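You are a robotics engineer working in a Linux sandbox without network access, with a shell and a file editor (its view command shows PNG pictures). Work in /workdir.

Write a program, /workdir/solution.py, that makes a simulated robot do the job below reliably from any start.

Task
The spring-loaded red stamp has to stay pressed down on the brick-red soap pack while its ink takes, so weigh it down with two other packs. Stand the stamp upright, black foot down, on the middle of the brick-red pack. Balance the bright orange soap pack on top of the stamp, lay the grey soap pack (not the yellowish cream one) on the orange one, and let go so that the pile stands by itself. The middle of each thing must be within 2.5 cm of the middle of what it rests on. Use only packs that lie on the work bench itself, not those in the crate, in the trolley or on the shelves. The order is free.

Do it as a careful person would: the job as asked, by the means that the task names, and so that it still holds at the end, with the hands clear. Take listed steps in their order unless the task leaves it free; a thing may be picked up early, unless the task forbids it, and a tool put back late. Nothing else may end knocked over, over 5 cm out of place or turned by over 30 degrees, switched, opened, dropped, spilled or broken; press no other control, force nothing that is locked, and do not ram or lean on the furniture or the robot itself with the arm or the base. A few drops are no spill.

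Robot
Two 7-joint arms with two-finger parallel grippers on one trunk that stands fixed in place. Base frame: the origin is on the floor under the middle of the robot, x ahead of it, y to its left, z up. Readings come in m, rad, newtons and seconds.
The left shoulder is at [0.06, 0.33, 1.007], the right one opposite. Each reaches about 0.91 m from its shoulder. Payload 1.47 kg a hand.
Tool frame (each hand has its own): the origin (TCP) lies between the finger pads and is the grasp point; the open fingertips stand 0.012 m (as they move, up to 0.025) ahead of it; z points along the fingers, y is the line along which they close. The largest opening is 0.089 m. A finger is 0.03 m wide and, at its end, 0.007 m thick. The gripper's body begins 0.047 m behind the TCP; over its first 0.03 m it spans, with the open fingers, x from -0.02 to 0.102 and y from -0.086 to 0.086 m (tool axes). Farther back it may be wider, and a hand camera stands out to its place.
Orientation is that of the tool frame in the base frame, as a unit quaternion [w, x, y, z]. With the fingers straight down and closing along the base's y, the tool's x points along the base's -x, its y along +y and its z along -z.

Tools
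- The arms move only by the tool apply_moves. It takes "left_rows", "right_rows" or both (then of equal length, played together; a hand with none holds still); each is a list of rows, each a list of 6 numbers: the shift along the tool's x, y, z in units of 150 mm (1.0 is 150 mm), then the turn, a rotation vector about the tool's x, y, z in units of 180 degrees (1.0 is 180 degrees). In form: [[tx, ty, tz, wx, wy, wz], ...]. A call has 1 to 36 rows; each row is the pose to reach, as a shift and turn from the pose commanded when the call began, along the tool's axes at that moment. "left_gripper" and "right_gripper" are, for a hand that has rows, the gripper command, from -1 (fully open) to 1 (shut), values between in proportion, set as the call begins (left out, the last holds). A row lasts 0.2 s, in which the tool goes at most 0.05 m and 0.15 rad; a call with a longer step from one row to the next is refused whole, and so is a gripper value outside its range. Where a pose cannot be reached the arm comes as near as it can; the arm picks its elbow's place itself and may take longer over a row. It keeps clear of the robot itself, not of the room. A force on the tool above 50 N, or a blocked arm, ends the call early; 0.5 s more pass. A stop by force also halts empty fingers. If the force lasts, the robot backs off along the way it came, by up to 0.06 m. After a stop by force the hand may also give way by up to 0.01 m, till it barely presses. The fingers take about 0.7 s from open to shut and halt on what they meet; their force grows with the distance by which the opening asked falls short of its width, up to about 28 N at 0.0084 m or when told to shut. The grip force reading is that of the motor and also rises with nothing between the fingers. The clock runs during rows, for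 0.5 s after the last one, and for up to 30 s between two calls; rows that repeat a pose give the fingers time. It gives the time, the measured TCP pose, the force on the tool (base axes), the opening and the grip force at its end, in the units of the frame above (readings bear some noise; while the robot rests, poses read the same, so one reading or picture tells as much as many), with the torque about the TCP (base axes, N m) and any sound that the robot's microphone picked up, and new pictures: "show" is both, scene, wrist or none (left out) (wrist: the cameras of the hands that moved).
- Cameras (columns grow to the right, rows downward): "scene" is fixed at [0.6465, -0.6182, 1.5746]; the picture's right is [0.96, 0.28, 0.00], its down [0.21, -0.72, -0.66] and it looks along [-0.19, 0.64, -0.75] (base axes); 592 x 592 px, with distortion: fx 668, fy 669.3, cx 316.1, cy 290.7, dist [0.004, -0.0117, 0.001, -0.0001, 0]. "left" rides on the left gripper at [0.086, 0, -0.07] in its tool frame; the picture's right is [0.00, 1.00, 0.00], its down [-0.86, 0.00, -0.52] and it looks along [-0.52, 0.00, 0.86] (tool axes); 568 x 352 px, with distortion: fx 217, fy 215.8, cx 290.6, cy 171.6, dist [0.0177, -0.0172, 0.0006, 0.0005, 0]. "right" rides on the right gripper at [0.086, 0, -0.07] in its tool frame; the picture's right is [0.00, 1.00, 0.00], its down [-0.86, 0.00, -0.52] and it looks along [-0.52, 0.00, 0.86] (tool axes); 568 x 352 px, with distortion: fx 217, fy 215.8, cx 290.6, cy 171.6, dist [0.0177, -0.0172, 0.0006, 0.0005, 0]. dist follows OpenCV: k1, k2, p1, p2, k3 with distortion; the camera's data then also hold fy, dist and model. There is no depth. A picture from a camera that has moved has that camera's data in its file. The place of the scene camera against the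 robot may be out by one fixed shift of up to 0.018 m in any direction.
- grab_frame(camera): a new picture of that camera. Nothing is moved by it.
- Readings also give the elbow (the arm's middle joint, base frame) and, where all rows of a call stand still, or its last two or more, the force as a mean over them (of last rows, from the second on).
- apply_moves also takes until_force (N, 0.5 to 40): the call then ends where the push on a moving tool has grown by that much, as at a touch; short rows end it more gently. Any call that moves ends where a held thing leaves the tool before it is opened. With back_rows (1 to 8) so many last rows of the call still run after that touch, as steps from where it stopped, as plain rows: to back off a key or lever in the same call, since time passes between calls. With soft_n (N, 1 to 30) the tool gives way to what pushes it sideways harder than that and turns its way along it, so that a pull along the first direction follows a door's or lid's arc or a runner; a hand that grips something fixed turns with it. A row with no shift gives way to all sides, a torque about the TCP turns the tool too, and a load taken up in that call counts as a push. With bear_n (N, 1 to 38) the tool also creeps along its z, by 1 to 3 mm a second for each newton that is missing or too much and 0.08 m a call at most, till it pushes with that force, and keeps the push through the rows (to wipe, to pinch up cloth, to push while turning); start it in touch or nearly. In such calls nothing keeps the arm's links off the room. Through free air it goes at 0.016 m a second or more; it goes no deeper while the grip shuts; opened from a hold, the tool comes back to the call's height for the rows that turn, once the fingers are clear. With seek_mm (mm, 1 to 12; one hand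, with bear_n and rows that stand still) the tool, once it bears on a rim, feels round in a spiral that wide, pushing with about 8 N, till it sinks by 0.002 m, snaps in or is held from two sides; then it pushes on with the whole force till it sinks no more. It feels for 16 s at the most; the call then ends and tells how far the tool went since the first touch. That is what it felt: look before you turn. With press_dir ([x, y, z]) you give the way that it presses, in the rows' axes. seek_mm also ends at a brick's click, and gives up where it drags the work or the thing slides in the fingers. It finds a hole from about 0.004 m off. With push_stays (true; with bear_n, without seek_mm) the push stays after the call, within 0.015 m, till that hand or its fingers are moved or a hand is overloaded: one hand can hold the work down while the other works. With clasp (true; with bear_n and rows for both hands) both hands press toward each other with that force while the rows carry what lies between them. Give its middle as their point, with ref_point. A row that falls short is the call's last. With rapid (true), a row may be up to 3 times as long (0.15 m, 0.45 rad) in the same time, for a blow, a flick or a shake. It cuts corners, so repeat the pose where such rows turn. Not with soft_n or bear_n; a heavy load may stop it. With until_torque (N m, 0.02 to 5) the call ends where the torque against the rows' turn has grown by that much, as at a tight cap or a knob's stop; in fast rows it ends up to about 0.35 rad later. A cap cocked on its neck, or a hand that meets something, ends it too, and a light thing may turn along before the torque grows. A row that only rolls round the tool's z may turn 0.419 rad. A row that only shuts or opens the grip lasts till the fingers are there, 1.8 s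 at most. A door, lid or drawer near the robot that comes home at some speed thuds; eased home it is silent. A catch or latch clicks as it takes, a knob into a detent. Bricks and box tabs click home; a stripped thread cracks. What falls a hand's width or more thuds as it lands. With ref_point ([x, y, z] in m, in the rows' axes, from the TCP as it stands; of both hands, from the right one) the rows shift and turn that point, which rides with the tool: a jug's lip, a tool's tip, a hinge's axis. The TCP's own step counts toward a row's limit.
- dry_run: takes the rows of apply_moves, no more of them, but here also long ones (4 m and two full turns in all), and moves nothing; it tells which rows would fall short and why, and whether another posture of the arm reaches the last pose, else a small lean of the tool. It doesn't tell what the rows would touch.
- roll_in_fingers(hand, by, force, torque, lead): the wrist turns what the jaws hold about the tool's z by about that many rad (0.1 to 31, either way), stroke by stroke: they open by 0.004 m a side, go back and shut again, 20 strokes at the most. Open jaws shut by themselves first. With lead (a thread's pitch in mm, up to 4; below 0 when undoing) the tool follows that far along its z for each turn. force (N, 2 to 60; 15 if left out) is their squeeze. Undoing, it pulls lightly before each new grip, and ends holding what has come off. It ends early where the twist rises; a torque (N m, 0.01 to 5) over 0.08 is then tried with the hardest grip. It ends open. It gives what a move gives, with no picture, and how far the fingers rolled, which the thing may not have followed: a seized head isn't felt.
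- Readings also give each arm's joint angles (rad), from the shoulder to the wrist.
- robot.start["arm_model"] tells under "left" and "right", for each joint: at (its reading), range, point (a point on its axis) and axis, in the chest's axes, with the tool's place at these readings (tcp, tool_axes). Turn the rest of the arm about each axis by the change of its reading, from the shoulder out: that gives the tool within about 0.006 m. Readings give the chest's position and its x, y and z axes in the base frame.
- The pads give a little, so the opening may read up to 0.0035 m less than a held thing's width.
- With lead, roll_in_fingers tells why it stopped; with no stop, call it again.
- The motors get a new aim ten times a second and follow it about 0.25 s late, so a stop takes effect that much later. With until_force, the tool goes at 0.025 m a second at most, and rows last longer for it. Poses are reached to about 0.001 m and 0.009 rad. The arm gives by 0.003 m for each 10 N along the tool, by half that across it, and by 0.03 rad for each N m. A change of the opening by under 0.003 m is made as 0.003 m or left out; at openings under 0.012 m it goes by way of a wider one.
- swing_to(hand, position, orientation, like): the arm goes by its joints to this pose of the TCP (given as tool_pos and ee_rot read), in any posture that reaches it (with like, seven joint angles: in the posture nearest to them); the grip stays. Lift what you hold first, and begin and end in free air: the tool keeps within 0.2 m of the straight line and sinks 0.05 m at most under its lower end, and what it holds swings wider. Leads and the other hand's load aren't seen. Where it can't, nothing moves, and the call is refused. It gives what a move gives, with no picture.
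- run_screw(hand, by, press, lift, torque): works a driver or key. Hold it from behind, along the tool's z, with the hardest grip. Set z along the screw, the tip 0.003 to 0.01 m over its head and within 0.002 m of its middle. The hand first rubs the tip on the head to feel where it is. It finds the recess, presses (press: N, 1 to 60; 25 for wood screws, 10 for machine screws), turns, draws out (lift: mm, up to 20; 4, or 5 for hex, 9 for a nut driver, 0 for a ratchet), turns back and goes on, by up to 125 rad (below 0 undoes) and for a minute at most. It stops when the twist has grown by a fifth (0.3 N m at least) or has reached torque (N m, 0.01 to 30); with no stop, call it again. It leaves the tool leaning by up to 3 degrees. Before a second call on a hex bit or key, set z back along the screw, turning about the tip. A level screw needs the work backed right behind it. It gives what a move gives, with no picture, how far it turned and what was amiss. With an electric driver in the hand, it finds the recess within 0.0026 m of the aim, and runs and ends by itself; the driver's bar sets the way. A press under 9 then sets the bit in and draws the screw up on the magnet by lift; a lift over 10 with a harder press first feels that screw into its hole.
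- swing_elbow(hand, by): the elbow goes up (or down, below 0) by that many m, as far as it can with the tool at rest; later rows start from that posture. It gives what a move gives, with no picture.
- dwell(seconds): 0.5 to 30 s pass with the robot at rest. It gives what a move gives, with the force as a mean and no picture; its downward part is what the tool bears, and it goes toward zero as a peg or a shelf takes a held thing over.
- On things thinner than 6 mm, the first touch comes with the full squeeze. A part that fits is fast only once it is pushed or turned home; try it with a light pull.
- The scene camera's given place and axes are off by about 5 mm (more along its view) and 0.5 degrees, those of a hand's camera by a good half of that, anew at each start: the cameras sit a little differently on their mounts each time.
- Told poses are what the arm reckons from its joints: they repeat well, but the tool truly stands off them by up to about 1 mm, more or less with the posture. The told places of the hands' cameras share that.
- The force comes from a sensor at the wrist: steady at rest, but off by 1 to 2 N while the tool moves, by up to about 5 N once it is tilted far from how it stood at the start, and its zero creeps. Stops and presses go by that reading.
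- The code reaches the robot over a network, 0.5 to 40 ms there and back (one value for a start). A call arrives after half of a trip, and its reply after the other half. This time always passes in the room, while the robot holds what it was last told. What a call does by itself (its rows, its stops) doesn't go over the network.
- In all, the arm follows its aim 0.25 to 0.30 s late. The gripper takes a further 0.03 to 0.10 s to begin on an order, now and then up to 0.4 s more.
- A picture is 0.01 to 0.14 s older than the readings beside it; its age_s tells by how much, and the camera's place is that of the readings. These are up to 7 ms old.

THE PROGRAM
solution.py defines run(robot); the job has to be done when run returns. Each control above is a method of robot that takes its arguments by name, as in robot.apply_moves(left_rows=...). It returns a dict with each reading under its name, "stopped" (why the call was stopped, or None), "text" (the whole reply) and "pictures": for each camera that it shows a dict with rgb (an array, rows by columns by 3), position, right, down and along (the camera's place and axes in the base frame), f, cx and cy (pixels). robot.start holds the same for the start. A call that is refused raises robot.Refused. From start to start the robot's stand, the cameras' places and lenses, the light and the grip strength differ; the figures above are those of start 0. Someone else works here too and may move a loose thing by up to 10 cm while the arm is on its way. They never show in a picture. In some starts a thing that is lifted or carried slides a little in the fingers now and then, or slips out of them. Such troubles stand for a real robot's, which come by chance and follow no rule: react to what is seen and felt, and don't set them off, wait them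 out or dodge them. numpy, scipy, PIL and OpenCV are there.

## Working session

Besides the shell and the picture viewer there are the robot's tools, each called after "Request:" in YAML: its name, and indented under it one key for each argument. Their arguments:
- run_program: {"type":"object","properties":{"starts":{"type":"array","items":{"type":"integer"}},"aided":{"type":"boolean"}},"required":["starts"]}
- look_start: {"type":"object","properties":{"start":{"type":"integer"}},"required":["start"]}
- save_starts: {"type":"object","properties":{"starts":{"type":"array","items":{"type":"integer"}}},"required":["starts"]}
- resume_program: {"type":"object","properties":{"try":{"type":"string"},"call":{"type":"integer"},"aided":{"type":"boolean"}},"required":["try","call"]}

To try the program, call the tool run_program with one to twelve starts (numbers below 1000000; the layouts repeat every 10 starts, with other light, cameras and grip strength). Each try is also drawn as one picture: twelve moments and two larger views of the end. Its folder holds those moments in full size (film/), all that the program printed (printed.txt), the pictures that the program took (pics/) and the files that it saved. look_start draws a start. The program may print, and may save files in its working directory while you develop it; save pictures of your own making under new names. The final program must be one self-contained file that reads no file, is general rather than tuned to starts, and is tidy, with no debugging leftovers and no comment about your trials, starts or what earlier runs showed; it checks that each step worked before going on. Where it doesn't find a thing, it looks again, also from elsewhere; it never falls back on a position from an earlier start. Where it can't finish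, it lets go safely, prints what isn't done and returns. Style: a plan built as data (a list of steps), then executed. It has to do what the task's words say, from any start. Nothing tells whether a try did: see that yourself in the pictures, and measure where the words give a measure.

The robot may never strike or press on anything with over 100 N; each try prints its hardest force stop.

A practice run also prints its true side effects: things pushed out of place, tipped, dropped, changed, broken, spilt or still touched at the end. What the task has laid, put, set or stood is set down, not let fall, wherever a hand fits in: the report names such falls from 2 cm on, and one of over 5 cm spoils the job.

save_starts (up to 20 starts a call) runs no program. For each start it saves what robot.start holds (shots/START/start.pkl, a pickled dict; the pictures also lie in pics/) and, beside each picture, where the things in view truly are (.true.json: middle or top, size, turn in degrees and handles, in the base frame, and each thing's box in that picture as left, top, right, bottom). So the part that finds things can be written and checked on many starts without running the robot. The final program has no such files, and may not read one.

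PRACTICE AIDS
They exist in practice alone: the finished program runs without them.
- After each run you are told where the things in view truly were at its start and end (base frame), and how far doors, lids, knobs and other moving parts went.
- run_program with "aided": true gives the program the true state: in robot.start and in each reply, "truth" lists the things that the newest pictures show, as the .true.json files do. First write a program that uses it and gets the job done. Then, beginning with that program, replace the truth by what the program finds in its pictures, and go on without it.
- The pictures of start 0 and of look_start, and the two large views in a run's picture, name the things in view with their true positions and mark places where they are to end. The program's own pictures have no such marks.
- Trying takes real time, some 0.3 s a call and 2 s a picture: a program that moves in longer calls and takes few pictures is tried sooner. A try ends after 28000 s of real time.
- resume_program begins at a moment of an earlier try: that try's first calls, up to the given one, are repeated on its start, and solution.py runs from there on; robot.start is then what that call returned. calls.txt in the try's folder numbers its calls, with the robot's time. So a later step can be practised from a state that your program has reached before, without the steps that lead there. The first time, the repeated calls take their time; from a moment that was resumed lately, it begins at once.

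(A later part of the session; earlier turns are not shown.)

```bash
cd /workdir; ls; wc -l dev/core.py; sed -n 1,420p dev/core.py
```

```text
dev
my
pics
runs
shots
solution.py
start0
1105 dev/core.py
"""Stand the stamp on the brick-red pack and weigh it down with the orange and the grey pack.

The things are found by fitting box models to colour masks from the two hand cameras. From what
is seen, a plan is built as a list of steps and then executed, each step being checked by sight
and touch. After a setback the robot lets go safely, looks again and builds a new plan.

Poses are 4 x 4 matrices in the base frame. A thing's x runs along its length, its z upward.
"""
import functools
import itertools
from collections import namedtuple

import cv2
import numpy as np
from scipy.ndimage import map_coordinates
from scipy.spatial.transform import Rotation

# ---------------------------------------------------------------------------------- the job

Step = namedtuple("Step", "thing base")
BENCH = "bench"
PILE = [Step("stamp", "brick"), Step("orange", "stamp"), Step("grey", "orange")]

# A part is a box of one colour, `rise` above the thing's middle; the parts are listed from the top down.
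Part = namedtuple("Part", "colour size rise", defaults=(0.0,))
# `sticker` is how much brighter than the wrapper the barcode sticker under a pack is.
Kind = namedtuple("Kind", "size grip_axes parts sticker", defaults=(None,))
KINDS = {
    "brick": Kind((0.138, 0.081, 0.056), (1, 2), [Part("brick", (0.135, 0.078, 0.054))]),
    "orange": Kind((0.145, 0.076, 0.056), (1, 2), [Part("orange", (0.142, 0.073, 0.054))], 0.33),
    "grey": Kind((0.132, 0.072, 0.059), (1, 2), [Part("grey", (0.129, 0.069, 0.057))], 0.15),
    "stamp": Kind((0.064, 0.036, 0.076), (1, 0), [Part("red", (0.060, 0.034, 0.036), 0.017),
                                                  Part("black", (0.057, 0.029, 0.036), -0.020)]),
}
TITLES = {"brick": "the brick-red pack", "orange": "the orange pack", "grey": "the grey pack",
          "stamp": "the stamp", BENCH: "the bench"}

CENTRED = 0.014          # largest measured offset of a thing from the middle of its base
CLEARANCE = 0.042        # kept under the hand and its load on the way
CLUTTER_HEIGHT = 0.06    # allowed for the other things on the bench
MAX_SETBACKS = 6
MAX_SEARCHES = 3         # for a thing that can't be found

# -------------------------------------------------------------------------------- the robot

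SIDES = {"left": 1, "right": -1}
SHOULDERS = {hand: np.array([0.06, 0.33 * side, 1.007]) for hand, side in SIDES.items()}
OTHER = {"left": "right", "right": "left"}
FULL_OPENING = 0.0888
CAMERA_TILT = 0.545      # between a hand camera's line of sight and the fingers
ROWS_PER_CALL = 22
FINGERTIP = np.array([[15, 8, -2], [15, 8, 12], [15, 3, 12], [13, 1, 12],
                      [-13, 1, 12], [-15, 1, 10], [-15, 1, -2]]) / 1000
WORK_AREA = np.mgrid[0.40:0.85:0.01, -0.65:0.65:0.01].transpose(1, 2, 0)
WORK_MIDDLE = np.array([0.60, 0.0])
USUAL_BENCH_HEIGHT = 0.85

UP = np.array([0.0, 0.0, 1.0])
CORNERS = np.array(list(itertools.product((-0.5, 0.5), repeat=3)))
EDGES = np.array([(k, k | bit) for k in range(8) for bit in (1, 2, 4) if not k & bit])
FINGERS_DOWN = np.diag([1.0, -1.0, -1.0])
RNG = np.random.default_rng(0)


class Setback(Exception):
    """Something didn't go as planned; the robot has to look again."""


# --------------------------------------------------------------------------------- geometry

def pose_of(turn, place):
    turn, place = np.asarray(turn), np.asarray(place)
    pose = np.zeros(np.broadcast_shapes(turn.shape[:-2], place.shape[:-1]) + (4, 4))
    pose[..., :3, :3], pose[..., :3, 3], pose[..., 3, 3] = turn, place, 1.0
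    return pose


def shifted(pose, shift):
    return pose_of(pose[..., :3, :3], pose[..., :3, 3] + shift)


def placed(pose, points):
    return points @ np.swapaxes(pose[..., :3, :3], -1, -2) + pose[..., None, :3, 3]


def turned(axis, angles):
    return Rotation.from_rotvec(np.multiply.outer(angles, np.eye(3)[axis])).as_matrix()


def wrapped(angle, period=2 * np.pi):
    return (angle + period / 2) % period - period / 2


def difference(a, b):
    """Distance and angle between two poses."""
    turn = Rotation.from_matrix(a[:3, :3].T @ b[:3, :3])
    return np.linalg.norm(a[:3, 3] - b[:3, 3]), turn.magnitude()


def yaw_of(pose):
    return np.arctan2(pose[1, 0], pose[0, 0])


def box_points(low, high, pitch=0.012):
    """Points all over the surface of a box."""
    lines = [np.linspace(a, b, int(np.ceil(abs(b - a) / pitch)) + 1) for a, b in zip(low, high)]
    grid = np.stack(np.meshgrid(*lines), -1).reshape(-1, 3)
    return grid[(np.isclose(grid, low) | np.isclose(grid, high)).any(1)]


def thing_points(name):
    half = np.array(KINDS[name].size) / 2
    return box_points(-half, half)


def part_corners(part):
    return CORNERS * part.size + part.rise * UP


def half_height(name, pose):
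    return np.abs(pose[..., 2, :3]) @ KINDS[name].size / 2


def way_out(name, pose, points, direction, margin):
    """How far points must go along `direction` to get past the thing; -inf if it isn't in the way."""
    local = (points - pose[:3, 3]) @ pose[:3, :3]
    along = direction @ pose[:3, :3] + 1e-9
    half = (np.array(KINDS[name].size) / 2 + margin) * np.sign(along)
    entry, leave = ((-half - local) / along).max(-1), ((half - local) / along).min(-1)
    return np.where(entry < leave, leave, -np.inf).max(-1)


def best_step(merit, spread, rounds=14, count=120):
    """The step, of about the size `spread`, with the highest merit (cross-entropy search)."""
    mean, cover = np.zeros(len(spread)), np.diag(np.square(spread))
    for _ in range(rounds):
        steps = RNG.multivariate_normal(mean, cover, count)
        best = steps[np.argsort(-merit(steps))[:count // 7]]
        cover = 0.25 * cover + 0.75 * (best - mean).T @ (best - mean) / len(best)
        mean = best.mean(0)
    return mean


# ------------------------------------------------------------------------ shape of the arms

def tool_turn(heading, roll, lean):
    """`heading` is where the camera side faces; with `lean` > 0 the fingers point that way too."""
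    angles = np.stack(np.broadcast_arrays(heading, roll, -lean), -1)
    return Rotation.from_euler("ZXY", angles).as_matrix() @ FINGERS_DOWN


def bearing(hand, pose):
    offset = pose[..., :3, 3] - SHOULDERS[hand]
    return np.arctan2(offset[..., 1], offset[..., 0])


def tool_angles(hand, pose):
    """Heading, roll and lean, the heading taken so that the wrist is least wound up."""
    closing = -pose[..., :3, 1]
    heading = np.arctan2(-closing[..., 0], closing[..., 1])
    heading = bearing(hand, pose) + wrapped(heading - bearing(hand, pose))
    roll = np.arcsin(np.clip(closing[..., 2], -1, 1))
    return np.array([heading, roll, np.arctan2(pose[..., 2, 0], -pose[..., 2, 2])])


def spare_reach(hand, pose):
    along = pose[..., :3, 2]
    wrist = pose[..., :3, 3] - 0.247 * along - SHOULDERS[hand]
    axial = (wrist * along).sum(-1)
    radial = np.linalg.norm(wrist - axial[..., None] * along, axis=-1)
    return 0.649 - np.hypot(axial, radial - 0.076)


def strain(hand, pose):
    """How awkward it is to work at a tool pose; inf if it can't be done."""
    heading, roll, lean = tool_angles(hand, pose)
    winding = np.abs(heading - bearing(hand, pose))
    spare = np.minimum(spare_reach(hand, pose), spare_reach(hand, shifted(pose, 0.08 * UP)))
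    cost = 0.5 * np.abs(lean - 0.35) + 0.1 * winding + np.abs(roll) + 20 * np.maximum(0.05 - spare, 0)
    possible = (spare > 0.012) & (winding < 2.7) & (np.abs(roll) < 1.05) & (np.abs(lean - 0.4) < 1.1)
    return np.where(possible, cost, np.inf)


def approach(pose):
    """The most upward way along which a thing can leave the open fingers."""
    closing = pose[:3, 1]
    return (UP - closing * closing[2]) / np.sqrt(1 - closing[2] ** 2)


def between(hand, start, end, pace=0.03):
    """Tool poses, one a row, that ease from `start` to `end`."""
    first, last = tool_angles(hand, start), tool_angles(hand, end)
    shift = end[:3, 3] - start[:3, 3]
    count = int(max(np.linalg.norm(shift) / pace, np.linalg.norm(last - first) / 0.085)) + 1
    share = (1 - np.cos(np.pi * np.arange(1, count + 1) / count))[:, None] / 2
    return pose_of(tool_turn(*(first + share * (last - first)).T), start[:3, 3] + share * shift)


def hand_boxes(opening):
    """The black and the white parts of a hand, as pairs of corners in the tool frame."""
    gap = opening / 2
    ahead = 0.013 * np.sqrt(max(0.0, 1 - opening / FULL_OPENING))
    black = [((-0.016, gap, ahead - 0.030), (0.016, gap + 0.014, ahead + 0.013)),
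             ((-0.014, gap, -0.048), (0.014, gap + 0.030, 2 * ahead - 0.036)),
             ((-0.008, 0.050, -0.088), (0.008, 0.056 + 0.7 * gap, ahead - 0.048))]
    black += [((low[0], -high[1], low[2]), (high[0], -low[1], high[2])) for low, high in black]
    black += [((-0.056, -0.020, -0.130), (-0.026, 0.020, -0.078)),
              ((0.072, -0.016, -0.105), (0.112, 0.016, -0.058))]
    white = [((-0.022, -0.050, -0.080), (0.031, 0.050, -0.045)),
             ((-0.030, -0.052, -0.150), (0.036, 0.052, -0.080)),
             ((-0.050, -0.050, -0.300), (0.050, 0.050, -0.150))]
    return black, white


@functools.cache
def hand_points(*openings):
    boxes = {box for opening in openings for group in hand_boxes(opening) for box in group}
    return np.concatenate([box_points(*box, pitch=0.018) for box in boxes])


# ----------------------------------------------------------------------------------- seeing

def morph(mask, operation, radius):
    disc = cv2.getStructuringElement(cv2.MORPH_ELLIPSE, (2 * radius + 1, 2 * radius + 1))
    return cv2.morphologyEx(mask.astype(np.uint8), operation, disc) > 0


def blur(image, width):
    return cv2.GaussianBlur(image, (0, 0), width)


class View:
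    """A picture without its distortion, and what each pixel says about each colour."""

    def __init__(self, picture):
        lens = np.array([[picture["f"], 0, picture["cx"]],
                         [0, picture.get("fy", picture["f"]), picture["cy"]], [0, 0, 1]])
        self.shape = picture["rgb"].shape[:2]
        self.place = np.array(picture["position"])
        self.matrix = lens @ np.array([picture["right"], picture["down"], picture["along"]])
        maps = cv2.initUndistortRectifyMap(lens, np.array(picture.get("dist", np.zeros(5))), None,
                                           lens, self.shape[::-1], cv2.CV_32FC1)
        self.rgb = cv2.remap(picture["rgb"].astype(np.float32), *maps, cv2.INTER_LINEAR,
                             borderMode=cv2.BORDER_REPLICATE)
        self.log = np.log(blur(self.rgb, 0.8) + 8)

    def depth(self, points):
        return (points - self.place) @ self.matrix[2]

    def project(self, points):
        seen = (points - self.place) @ self.matrix.T
        return seen[..., :2] / np.maximum(seen[..., 2:], 0.01)

    def sample(self, image, points):
        return map_coordinates(image, np.moveaxis(self.project(points)[..., ::-1], -1, 0), order=1)

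    def outline(self, points):
        mask = np.zeros(self.shape, np.uint8)
        points = points[self.depth(points) > 0.025]
        if len(points):
            cv2.fillConvexPoly(mask, cv2.convexHull(self.project(points).round().astype(np.int32)), 1)
        return mask > 0

    def mount_error(self, tool, opening):
        """How far the camera sits from its told place (tool axes), judged by the fingertips."""
        line = np.concatenate([np.linspace(a, b, 8) for a, b in zip(FINGERTIP, FINGERTIP[1:])])
        outward = 0.08 * (line - [0, 0.0045, 0])
        rims = np.array([line + outward, line - outward]) + [0, opening / 2, 0]
        rims = np.concatenate([rims, rims * [1, -1, 1]], 1)
        light = blur(np.sqrt(self.rgb.mean(2)), 1.0)

        def contrast(errors):
            outside, inside = self.sample(light, placed(tool, rims[:, None] - errors[:, None]))
            return (outside - inside).mean(1)

        return best_step(contrast, [0.003] * 3, count=300)

    def bench_colour(self, bench_points):
        colours = np.stack([self.sample(self.log[..., k], bench_points) for k in range(3)], -1)
        colours = colours[colours.min(1) > 0]
        light = colours.mean(1, keepdims=True)
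        bright = light[:, 0] > np.percentile(light, 80) - 0.3
        return np.median((colours - light)[bright], 0) + np.median(light[bright])

    def hands_in(self, hands, light, chroma):
        """Masks of the hands and of the shade under them."""
        black, white = np.zeros((2,) + self.shape, bool)
        for tool, opening in hands:
            for mask, boxes in zip((black, white), hand_boxes(opening)):
                for box in boxes:
                    mask |= self.outline(placed(tool, box_points(*box)))
        dull = morph((light < -0.8) & (chroma < 0.2) | (light < -1.2), cv2.MORPH_DILATE, 1)
        in_sight = morph(black, cv2.MORPH_DILATE, 8) & dull | morph(white, cv2.MORPH_DILATE, 4) & (chroma < 0.15)
        return in_sight, (cv2.distanceTransform(np.uint8(~white), cv2.DIST_L2, 3) < 80) & (light < -0.2)

    def classify(self, bench_colour, hands):
        """Colours are taken relative to the bench, which cancels the light and the colour cast."""
        log = self.log - bench_colour
        red, blue, light = log[..., 0] - log[..., 1], log[..., 2] - log[..., 1], log.max(2)
        hue, chroma = np.degrees(np.arctan2(blue, red)), np.hypot(red, blue)
        bluish = blur(blue - red, 1.0) > 0.02
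        detail = blur(np.abs(blur(log.mean(2), 0.7) - blur(log.mean(2), 2.0)), 1.0)
        self.hands, shade = self.hands_in(hands, light, chroma)
        smooth = morph((detail < 0.008) & (chroma < 0.12) & (light > -0.6) & ~self.hands, cv2.MORPH_OPEN, 3)
        smooth &= ~bluish & ~shade
        share = blur(smooth.astype(float), 3)
        backdrop = blur(log * smooth[..., None], 3) / (share[..., None] + 1e-6)
        plain = smooth | morph((share > 0.01) & (np.abs(log - backdrop).max(2) < 0.14), cv2.MORPH_OPEN, 1)
        self.bare = smooth & (chroma < 0.035) & (light < 0.17)
        masks = {
            "red": (np.abs(hue) < 9) & (chroma > 0.35),
            "brick": (hue < -10) & (hue > -34) & (chroma > 0.2),
            "orange": (hue < -42) & (hue > -76) & (chroma > 0.24),
            "grey": bluish & (chroma < 0.075) & (light > -0.85) & (light < 0.1) & ~plain,
            "black": ((light < -0.55 + 0.15 * bluish) & (chroma < 0.12) | (light < -1.1) & (chroma < 0.4)) & ~plain,
        }
        pale = morph(~plain & ~self.hands & (chroma < 0.2) & (light > -1.3), cv2.MORPH_OPEN, 2)
        self.cover, self.sums = {}, {}
        for colour, mask in masks.items():
            mask = morph(mask & ~self.hands, cv2.MORPH_OPEN, 1)
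            filled = morph(mask, cv2.MORPH_CLOSE, 6)
            labels = pale & morph(mask, cv2.MORPH_DILATE, 14) & (colour not in ("red", "black"))
            self.cover[colour] = np.select([filled, labels], [1.0, 0.6], 0.0)
            self.sums[colour] = cv2.integral(np.select([mask, filled, plain, labels], [1.0, 0.7, -1.0, 0.3], -0.1))

    def patterns(self):
        """The fine detail in brightness and in redness, with the hands left out."""
        clear = ~morph(self.hands, cv2.MORPH_DILATE, 2)
        images = (self.log.mean(2), self.log[..., 0] - self.log[..., 1])
        means = [[blur(image * clear, width) / (blur(1.0 * clear, width) + 1e-6) for width in (2.5, 10)]
                 for image in images]
        return [(fine - coarse) * clear for fine, coarse in means]

    def total(self, colour, left, right, top, bottom):
        """Sums of the colour's pixel weights over rectangles."""
        corners = np.array([[bottom, top, bottom, top], [right, right, left, left]]) + 0.5
        sums = map_coordinates(self.sums[colour], corners, order=1, mode="nearest")
        return sums[0] - sums[1] - sums[2] + sums[3]

    def evidence_near(self, part, points):
        u, v = self.project(points).T
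        half = np.linalg.norm(self.matrix[0]) * np.median(part.size) / 4 / np.maximum(self.depth(points), 0.1)
        return self.total(part.colour, u - half, u + half, v - half, v + half) / half ** 2

    def evidence(self, part, poses):
        """For each pose, the sum of the pixel weights inside the part's outline."""
        corners = self.project(placed(poses, part_corners(part)))
        rows = corners[..., 1]
        low, high = rows.min(1, keepdims=True), rows.max(1, keepdims=True)
        cuts = np.sort(np.c_[rows, low + (high - low) * np.linspace(0.1, 0.9, 9)], 1)
        middle = (cuts[:, 1:, None] + cuts[:, :-1, None]) / 2
        a, b = corners[:, None, EDGES[:, 0]], corners[:, None, EDGES[:, 1]]
        share = (middle - a[..., 1]) / (b[..., 1] - a[..., 1] + 1e-9)
        crossing = a[..., 0] + share * (b[..., 0] - a[..., 0])
        missed = np.abs(share - 0.5) > 0.5
        left = np.where(missed, 1e5, crossing).min(2)
        right = np.maximum(np.where(missed, -1e5, crossing).max(2), left)
        return self.total(part.colour, left, right, cuts[:, :-1], cuts[:, 1:]).sum(1)


def score(name, poses, views):
    return sum(view.evidence(part, poses) for view in views for part in KINDS[name].parts)


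def best_pose(merit, pose, spread, axes=np.eye(3)):
    """The best pose near `pose`; `spread` gives the freedom to shift along and turn about `axes`."""
    def stepped(steps):
        turns = Rotation.from_rotvec(steps[:, 3:] @ axes.T).as_matrix()
        return pose_of(turns @ pose[:3, :3], pose[:3, 3] + steps[:, :3] @ axes.T)

    return stepped(best_step(lambda steps: merit(stepped(steps)), spread)[None])[0]


def refine(name, pose, views, spread, axes=np.eye(3)):
    return best_pose(lambda poses: score(name, poses, views), pose, spread, axes)


def is_there(name, pose, views, others, share):
    """Whether the thing's colours fill this share of its outline, as far as nothing else hides it."""
    boxes = [(part, placed(pose, part_corners(part))) for part in KINDS[name].parts]
    boxes += [(None, placed(other_pose, CORNERS * KINDS[other].size)) for other, other_pose in others.items()
              if other != name and difference(other_pose, pose)[0] > 0.03]
    found = expected = 0
    for view in views:
        hidden = view.hands.copy()
        for part, corners in sorted(boxes, key=lambda box: np.linalg.norm(box[1].mean(0) - view.place)):
            inside = view.outline(corners) & ~hidden
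            hidden |= inside
            if part:
                found += view.cover[part.colour][inside].sum()
                expected += inside.sum()
    return found > max(share * expected, 80)



def sticker_vote(name, pose, views):
    """Above zero if the pack's sticker is on the face that the pose has as its bottom, below if on its top."""
    kind = KINDS[name]
    grid = np.mgrid[-0.05:0.051:0.002, -0.03:0.031:0.002, 0:1].transpose(1, 2, 3, 0)[:, :, 0]
    rim = np.pad(np.zeros((9, 17), np.float32), [(3, 3), (2, 2)], constant_values=1)
    vote = 0.0
    for view in views:
        sight = (view.place - pose[:3, 3]) @ pose[:3, :3]
        side = np.sign(sight[2])
        points = placed(pose, grid + side * kind.parts[0].size[2] / 2 * UP)
        face = view.sample(view.log.mean(2), points)
        contrast = cv2.matchTemplate(face[14:-14], rim, cv2.TM_CCORR).max() / rim.sum() - np.median(face)
        in_sight = view.sample(view.cover[kind.parts[0].colour], points).mean() ** 4
        area = max(abs(sight[2]) - kind.size[2] / 2, 0) / np.linalg.norm(sight) ** 3
        vote -= side * area * in_sight * (np.clip(contrast / kind.sticker, 0, 1) - 0.55)
    return vote


def track(name, pose, views):
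    """The best fit of a thing that lies as before but may have been slid along."""
    shifts = np.mgrid[-0.12:0.121:0.02, -0.12:0.121:0.02, 0:1].reshape(3, -1).T
    seeds = shifted(pose, shifts)
    pose = refine(name, seeds[np.argmax(score(name, seeds, views))], views, [0.008, 0.008, 0, 0, 0, 0.15])
    return refine(name, pose, views, [0.002, 0.002, 0, 0, 0, 0.03])
```

```bash
cd /workdir; sed -n 420,780p dev/core.py
```

```text
# -------------------------------------------------------------------------------- the scene

def on_map(values, points):
    """Values given all over the work area, read at the points."""
    return map_coordinates(values, np.moveaxis(points[..., :2] - WORK_AREA[0, 0], -1, 0) / 0.01, order=1)


class Scene:
    """Where the things are, and where the bench has been seen to be bare."""

    def __init__(self):
        self.poses, self.last_seen = {}, {}
        self.bench = None
        self.front = 0.0
        self.bare = np.zeros(WORK_AREA.shape[:2], bool)

    def bench_height(self):
        return USUAL_BENCH_HEIGHT if self.bench is None else self.bench

    def bench_points(self):
        return np.dstack([WORK_AREA, np.full(self.bare.shape, self.bench_height())])

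    def settled(self, name, poses):
        """The poses, with those that are near the bench brought to rest on it."""
        gap = poses[..., 2, 3] - half_height(name, poses) - (self.bench or 0.0)
        return shifted(poses, np.where(gap < 0.03, -gap, 0)[..., None] * UP)

    def is_plausible(self, places):
        """Things lie low amid open bench, or on the pile; what looks like them elsewhere is something else."""
        openness = cv2.blur(self.bare.astype(float), (21, 21), borderType=cv2.BORDER_CONSTANT)
        rise = places[..., 2] - self.bench_height()
        on_pile = np.linalg.norm(places[..., :2] - self.middle(), axis=-1) < 0.12
        return (on_map(openness, places) > 0.2) & (rise < np.where(on_pile, 0.26, 0.1))

    def find(self, name, views):
        """The best fit, lying on a face unless a tilt fits clearly better."""
        parts = KINDS[name].parts
        points = self.bench_points()[::2, ::2].reshape(-1, 1, 3) + np.arange(0.0, 0.24, 0.015)[:, None] * UP
        points = points[self.is_plausible(points)]
        likely = [points[np.argsort(-sum(view.evidence_near(part, points) for view in views))[:20]] for part in parts]

        def merit(poses):
            return score(name, self.settled(name, poses), views) * self.is_plausible(poses[:, :3, 3])

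        def best_with(rests, spread):
            turns = (turned(2, np.arange(0, 2 * np.pi, np.pi / 8))[:, None] @ rests).reshape(-1, 1, 3, 3)
            places = np.concatenate([spots - part.rise * turns[..., 2] for part, spots in zip(parts, likely)], 1)
            seeds = pose_of(turns, places).reshape(-1, 4, 4)
            pose = self.settled(name, seeds[np.argmax(merit(seeds))])
            for scale in (1.0, 0.33):
                pose = self.settled(name, best_pose(merit, pose, scale * np.array(spread)))
            return pose

        def is_steady(pose):
            on_bench = pose[2, 3] - half_height(name, pose) < (self.bench or 0.0) + 0.001
            return pose[2, 2] > 0.9999 or on_bench and np.abs(pose[2, :3]).max() > 0.9999

        level, loose = [0.01] * 3 + [0, 0, 0.2], [0.01] * 3 + [0.25] * 3
        fits = [best_with(turned(axis, angles), spread) for axis, angles, spread in (
            (0, [0.0], level), (0, [np.pi / 2], level), (1, [np.pi / 2], level), (0, [np.pi], level),
            (0, [0.5, 1.0], loose), (1, [0.4, 1.1], loose))]
        return max(fits, key=lambda pose: merit(pose[None])[0] * (1.0 if is_steady(pose) else 0.95))

    def update(self, views):
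        self.last_seen.update(self.poses)
        for view in views:
            self.bare |= view.sample(view.bare.astype(float), self.bench_points()) > 0.5
        fits = {name: self.find(name, views) for name in KINDS}
        self.poses = {name: self.facing(name, pose, views) for name, pose in fits.items()
                      if is_there(name, pose, views, fits, share=0.48)}
        self.infer_hidden_stamp()
        if self.bench is None and not self.missing():
            self.bench = np.median([self.bottom(name) for name in KINDS])
            self.front = min(placed(pose, thing_points(name))[:, 0].min() for name, pose in self.poses.items())
        for name in self.poses:
            self.bare |= self.footprint(name, 0.02)

    def facing(self, name, pose, views):
        """A pack's box fits either way up; on the bench, its sticker or else its last pose decides."""
        if not KINDS[name].sticker:
            return pose
        both_ways = [pose, pose @ pose_of(turned(0, np.pi), np.zeros(3))]
        if pose[2, 3] - half_height(name, pose) > self.top(BENCH) + 0.03:
            return max(both_ways, key=lambda way: way[2, 2])
        before = self.last_seen.get(name, np.eye(4))[:3, 2]
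        return max(both_ways, key=lambda way: 0.5 * way[:3, 2] @ before + sticker_vote(name, way, views))

    def infer_hidden_stamp(self):
        """The orange pack hides the stamp, but nothing else can hold it level at that height."""
        if "brick" in self.poses and "orange" in self.poses:
            brick, orange = self.poses["brick"], self.poses["orange"]
            gap = self.bottom("orange") - self.top("brick")
            if orange[2, 2] > 0.98 and 0.052 < gap < 0.088 and np.linalg.norm((orange - brick)[:2, 3]) < 0.05:
                self.poses["stamp"] = shifted(brick, (half_height("brick", brick) + gap / 2) * UP)

    def missing(self):
        return [name for name in KINDS if name not in self.poses]

    def middle(self):
        brick = self.poses.get("brick", self.last_seen.get("brick"))
        return WORK_MIDDLE if brick is None else brick[:2, 3]

    def top(self, name):
        if name == BENCH:
            return self.bench_height()
        return self.poses[name][2, 3] + half_height(name, self.poses[name])

    def bottom(self, name):
        return self.poses[name][2, 3] - half_height(name, self.poses[name])

    def holds(self, step):
        """Whether the thing stands upright on its base, and on the middle of it."""
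        if step.thing not in self.poses or step.base not in [BENCH, *self.poses]:
            return False
        pose = self.poses[step.thing]
        if pose[2, 2] < np.cos(0.15) or abs(self.bottom(step.thing) - self.top(step.base)) > 0.018:
            return False
        return step.base == BENCH or np.linalg.norm((pose - self.poses[step.base])[:2, 3]) < CENTRED

    def unfinished(self):
        return list(itertools.dropwhile(self.holds, PILE))

    def strays(self):
        """Things that are neither in the pile nor upright on the bench, the highest first."""
        names = [step.thing for step in self.unfinished()
                 if step.thing in self.poses and not self.holds(Step(step.thing, BENCH))]
        return sorted(names, key=lambda name: -self.poses[name][2, 3])

    def way_out(self, points, direction, margin, but=None):
        ways = [way_out(name, pose, points, direction, margin) for name, pose in self.poses.items() if name != but]
        return np.max(ways + [np.full(points.shape[:-2], -np.inf)], 0)

    def has_room(self, tool, points, but):
        """Whether the hand can come down to this pose without touching the bench or another thing."""
        points = placed(tool, points)
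        return points[:, 2].min() > self.top(BENCH) + 0.003 and self.way_out(points, approach(tool), 0.005, but) <= 0

    def footprint(self, name, margin):
        return way_out(name, self.poses[name], self.bench_points()[..., None, :], UP, margin) > 0

    def room(self, name):
        """For each spot of the work area, the distance to whatever would be in the thing's way."""
        free = morph(self.bare, cv2.MORPH_CLOSE, 2) & (WORK_AREA[..., 0] > self.front - 0.02)
        for other in self.poses.keys() - {name}:
            free &= ~self.footprint(other, 0.02)
        return 0.01 * cv2.distanceTransform(np.pad(free, 1).astype(np.uint8), cv2.DIST_L2, 5)[1:-1, 1:-1]

    def free_spots(self, name):
        """A few places on the bench, near the thing, with room for it and for the hand."""
        spots = WORK_AREA[(self.room(name) > 0.085) & (np.linalg.norm(WORK_AREA - self.middle(), axis=2) > 0.19)]
        chosen = []
        for spot in sorted(spots, key=lambda spot: np.linalg.norm(spot - self.poses[name][:2, 3]) + 2 * spot[0]):
            if len(chosen) < 8 and all(np.linalg.norm(spot - other) > 0.07 for other in chosen):
                chosen.append(spot)
        return np.reshape(chosen, (-1, 2))

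    def way_to_the_open(self, name):
        """The first stretch of the straight way along the bench that leads the thing to most room."""
        lengths = np.arange(0.02, 0.19, 0.02)[:, None]
        shifts = lengths[..., None] * turned(2, np.arange(0, 2 * np.pi, np.pi / 8))[:, :, 0]
        points = placed(shifted(self.poses[name], shifts), thing_points(name))
        ease = np.sqrt(np.minimum(on_map(self.room(name), points), 0.07)).mean(2)
        blocked = (self.way_out(points, UP, 0.0, name) > 0) | (shifts[..., 0] < 0) & (points[..., 0].mean(2) < self.front)
        blocked |= ease < np.maximum.accumulate(ease) - 0.04
        merit = ease - 0.15 * lengths - np.cumsum(blocked, 0)
        stretch, direction = np.unravel_index(np.argmax(merit), merit.shape)
        return shifts[min(stretch, 3), direction]

    def goals(self, step):
        """Poses in which the thing may be set down, and a cost for each.

        On the bench, a thing that can't be turned upright in one go may rest on an end or a side.
        """
        yaws = np.arange(-np.pi, np.pi, np.pi / 12)
        askew = np.abs(wrapped(yaws, np.pi))
        if step.base == BENCH:
            now, spots = self.poses[step.thing], self.free_spots(step.thing)
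            rests = np.r_[[np.eye(3)], turned(1, -np.pi / 2) @ turned(2, np.arange(4) * np.pi / 2)]
            turns = turned(2, yaws) @ rests[:, None]
            as_now = (np.abs(turns[..., 2, :] @ now[2, :3]) > 0.9) & (turns[..., 2] @ now[:3, 2] > 0.6)
            on_end, on_side = 5 + 2 * np.maximum(np.abs(yaws) - 1.1, 0), 10 + 2 * np.maximum(1.8 - np.abs(yaws), 0)
            costs = np.r_[[0.2 * askew], [on_end, on_side, on_end, on_side] + 4 * as_now[1:]]
            behind_pile = np.maximum(spots[:, 0] - self.middle()[0] - 0.03, 0)
            costs = costs + (3 * np.linalg.norm(spots - now[:2, 3], axis=1) + 20 * behind_pile)[:, None, None]
        else:
            spots = self.poses[step.base][None, :2, 3]
            turns, costs = turned(2, yaws + yaw_of(self.poses[step.base])), 0.8 * askew
        poses = pose_of(turns.reshape(-1, 3, 3), np.c_[spots, np.zeros(len(spots))][:, None]).reshape(-1, 4, 4)
        poses[:, 2, 3] = self.top(step.base) + half_height(step.thing, poses)
        return poses, costs.ravel()


def build_plan(scene):
    """The steps that lead from this scene to the finished pile."""
    return [Step(name, BENCH) for name in scene.strays()] + scene.unfinished()


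# ----------------------------------------------------------------------------------- grips

# `tool` is the tool pose in the thing's frame, `depth` how far the TCP lies below the thing's top.
Grip = namedtuple("Grip", "tool width opening depth cost")


def grips(name, pose):
    kind = KINDS[name]
    part = kind.parts[-1 if pose[2, 2] < -0.7 else 0]
    for (rank, axis), sign in itertools.product(enumerate(kind.grip_axes), (1, -1)):
        closing = sign * pose[:3, axis]
        if abs(closing[2]) > 0.8:
            continue
        width = part.size[axis] + 0.003
        up = approach(pose_of(np.tile(closing[:, None], 3), np.zeros(3)))
        level = np.c_[np.cross(up, closing), closing, -up]
        half = np.abs(up @ pose[:3, :3]) @ part.size / 2
        for lean, share in itertools.product(np.arange(-0.6, 1.45, 0.12), (0.9, 0.5, 0.0)):
            place = pose[:3, 3] + part.rise * pose[:3, 2] + (1 - share) * half * up
            tool = np.linalg.inv(pose) @ pose_of(level @ turned(1, lean), place)
            yield Grip(tool, width, min(width + 0.02, FULL_OPENING), share * half, 0.5 * rank + 2 * (0.9 - share))


def can_grip(scene, name, grip):
    pose = scene.poses[name]
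    tool = pose @ grip.tool
    open_hand = placed(tool, hand_points(grip.opening))
    return (way_out(name, pose, open_hand, approach(tool), 0.003) <= 0
            and scene.has_room(tool, hand_points(grip.opening, grip.width), name))


def goal_costs(scene, hand, grip, goals, costs):
    """`costs` plus the trouble of reaching each goal with this grip; inf where that can't be done."""
    tools = goals @ grip.tool
    lowest = (tools[:, 2, :3] @ hand_points(grip.opening, grip.width).T).min(1) + tools[:, 2, 3]
    gap = lowest - scene.top(BENCH)
    lever = np.linalg.norm((tools - goals)[:, :2, 3], axis=1)
    return np.where(gap > 0.003, costs + strain(hand, tools) + 40 * lever + 60 * np.maximum(0.015 - gap, 0), np.inf)


def best_goal(scene, hand, name, grip, goals, costs):
    """The easiest goal with room for the hand, or None."""
    costs = goal_costs(scene, hand, grip, goals, costs)
    for k in np.argsort(costs)[:40]:
        if np.isfinite(costs[k]) and scene.has_room(goals[k] @ grip.tool, hand_points(grip.opening, grip.width), name):
            return goals[k]
    return None


def ways_to_do(scene, step, variety):
    """Hand, grip and goal for a step, the easiest first; `variety` shuffles the near ties."""
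    pose = scene.poses[step.thing]
    goals, costs = scene.goals(step)
    options = []
    for hand, grip in itertools.product(SIDES, grips(step.thing, pose)):
        cost = grip.cost + strain(hand, pose @ grip.tool) + variety * RNG.random()
        if np.isfinite(cost):
            options.append((cost + goal_costs(scene, hand, grip, goals, costs).min(initial=np.inf), hand, grip))
    for cost, hand, grip in sorted(options, key=lambda option: option[0]):
        if np.isfinite(cost) and can_grip(scene, step.thing, grip):
            goal = best_goal(scene, hand, step.thing, grip, goals, costs)
            if goal is not None:
                yield hand, grip, goal


def ways_to_drag(scene, name, shift):
    """Hand and tool pose, the easiest first, for shut fingers that press on the thing and follow `shift`."""
    pose = scene.poses[name]
    middle = pose[:3, 3] + KINDS[name].parts[0].rise * pose[:3, 2]
    top = middle + way_out(name, pose, middle[None], UP, 0.0) * UP
    options = []
    for hand, heading, lean in itertools.product(SIDES, np.arange(-np.pi, np.pi, np.pi / 6), (0.15, 0.35, 0.55)):
        turn = tool_turn(heading, 0.0, lean)
        tool = pose_of(turn, top - turn @ [-0.008, 0.0, 0.026])
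        ends = [tool, shifted(tool, shift)]
        if all(scene.has_room(end, hand_points(0.0), name) for end in ends):
            options.append((sum(strain(hand, end) for end in ends), hand, tool))
    return [option[1:] for option in sorted(options, key=lambda option: option[0]) if np.isfinite(option[0])]


# --------------------------------------------------------------------------------- the arms

class Arms:
    """The robot's controls, in terms of tool poses."""

    def __init__(self, robot):
        self.robot = robot
        self.reading = dict(robot.start)

    def call(self, control, **arguments):
        try:
            reply = getattr(self.robot, control)(**arguments)
        except self.robot.Refused as refusal:
            raise Setback(f"the robot refused a move ({refusal})") from refusal
        self.reading.update(reply)
        return reply

    def pose(self, hand):
        w, x, y, z = self.reading[f"{hand}_ee_rot"]
        return pose_of(Rotation.from_quat([x, y, z, w]).as_matrix(), self.reading[f"{hand}_tool_pos"])

    def opening(self, hand):
        return self.reading[f"{hand}_gripper_width"]

    def upward_force(self, hand):
        return self.call("dwell", seconds=0.5)[f"{hand}_ft_force"][2]

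    def picture(self, hand):
        return self.call("grab_frame", camera=hand)["pictures"][hand]

    def rows(self, hand, poses):
        local = np.linalg.inv(self.pose(hand)) @ poses
        turns = Rotation.from_matrix(local[:, :3, :3]).as_rotvec()
        return {f"{hand}_rows": np.c_[local[:, :3, 3] / 0.15, turns / np.pi].tolist()}

    def can_reach(self, hand, *poses):
        path = [between(hand, start, end) for start, end in zip((self.pose(hand), *poses), poses)]
        rows = self.rows(hand, np.concatenate([leg[::-8][::-1] for leg in path]))
        return "every row is in reach" in self.call("dry_run", **rows)["text"]

    def move(self, hand, target, pace=0.03, **options):
        """Go to the pose; tells why the move was stopped, if it was."""
        for _ in range(5):
            path = between(hand, self.pose(hand), target, pace)
            stopped = self.call("apply_moves", **self.rows(hand, path[:ROWS_PER_CALL]), **options)["stopped"]
            if stopped or len(path) <= ROWS_PER_CALL:
                return stopped
        return "the arm doesn't get there"

    def go(self, hand, target, pace=0.03, **options):
        stopped = self.move(hand, target, pace, **options)
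        if stopped:
            raise Setback(stopped)
        distance, angle = difference(self.pose(hand), target)
        if distance > 0.01 or angle > 0.08:
            raise Setback(f"the {hand} hand fell short of its aim")

    def set_fingers(self, hand, opening):
        command = float(np.clip(1 - 2 * opening / FULL_OPENING, -1, 1))
        self.call("apply_moves", **{f"{hand}_rows": [[0.0] * 6] * 5, f"{hand}_gripper": command})


# ------------------------------------------------------------------------------- the worker

class Load:
    """A thing in a hand, with the grip as it was last seen."""

    def __init__(self, hand, name, grip):
        self.hand, self.name, self.grip = hand, name, grip
        self.weight = 0.0
        self.marks = self.looks = self.full_score = None

    def pose(self, tool):
        return tool @ np.linalg.inv(self.grip.tool)

    def looks_at(self, view, patterns, poses):
        looks = np.concatenate([view.sample(pattern, placed(poses, self.marks)) for pattern in patterns], -1)
        return looks / (np.linalg.norm(looks, axis=-1, keepdims=True) + 1e-9)

    def memorise(self, view, tool):
        """Note where the thing sits in the fingers and how it looks there, before it is lifted."""
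        pose = refine(self.name, self.pose(tool), [view], [0.006, 0, 0.006, 0, 0, 0], tool[:3, :3])
```

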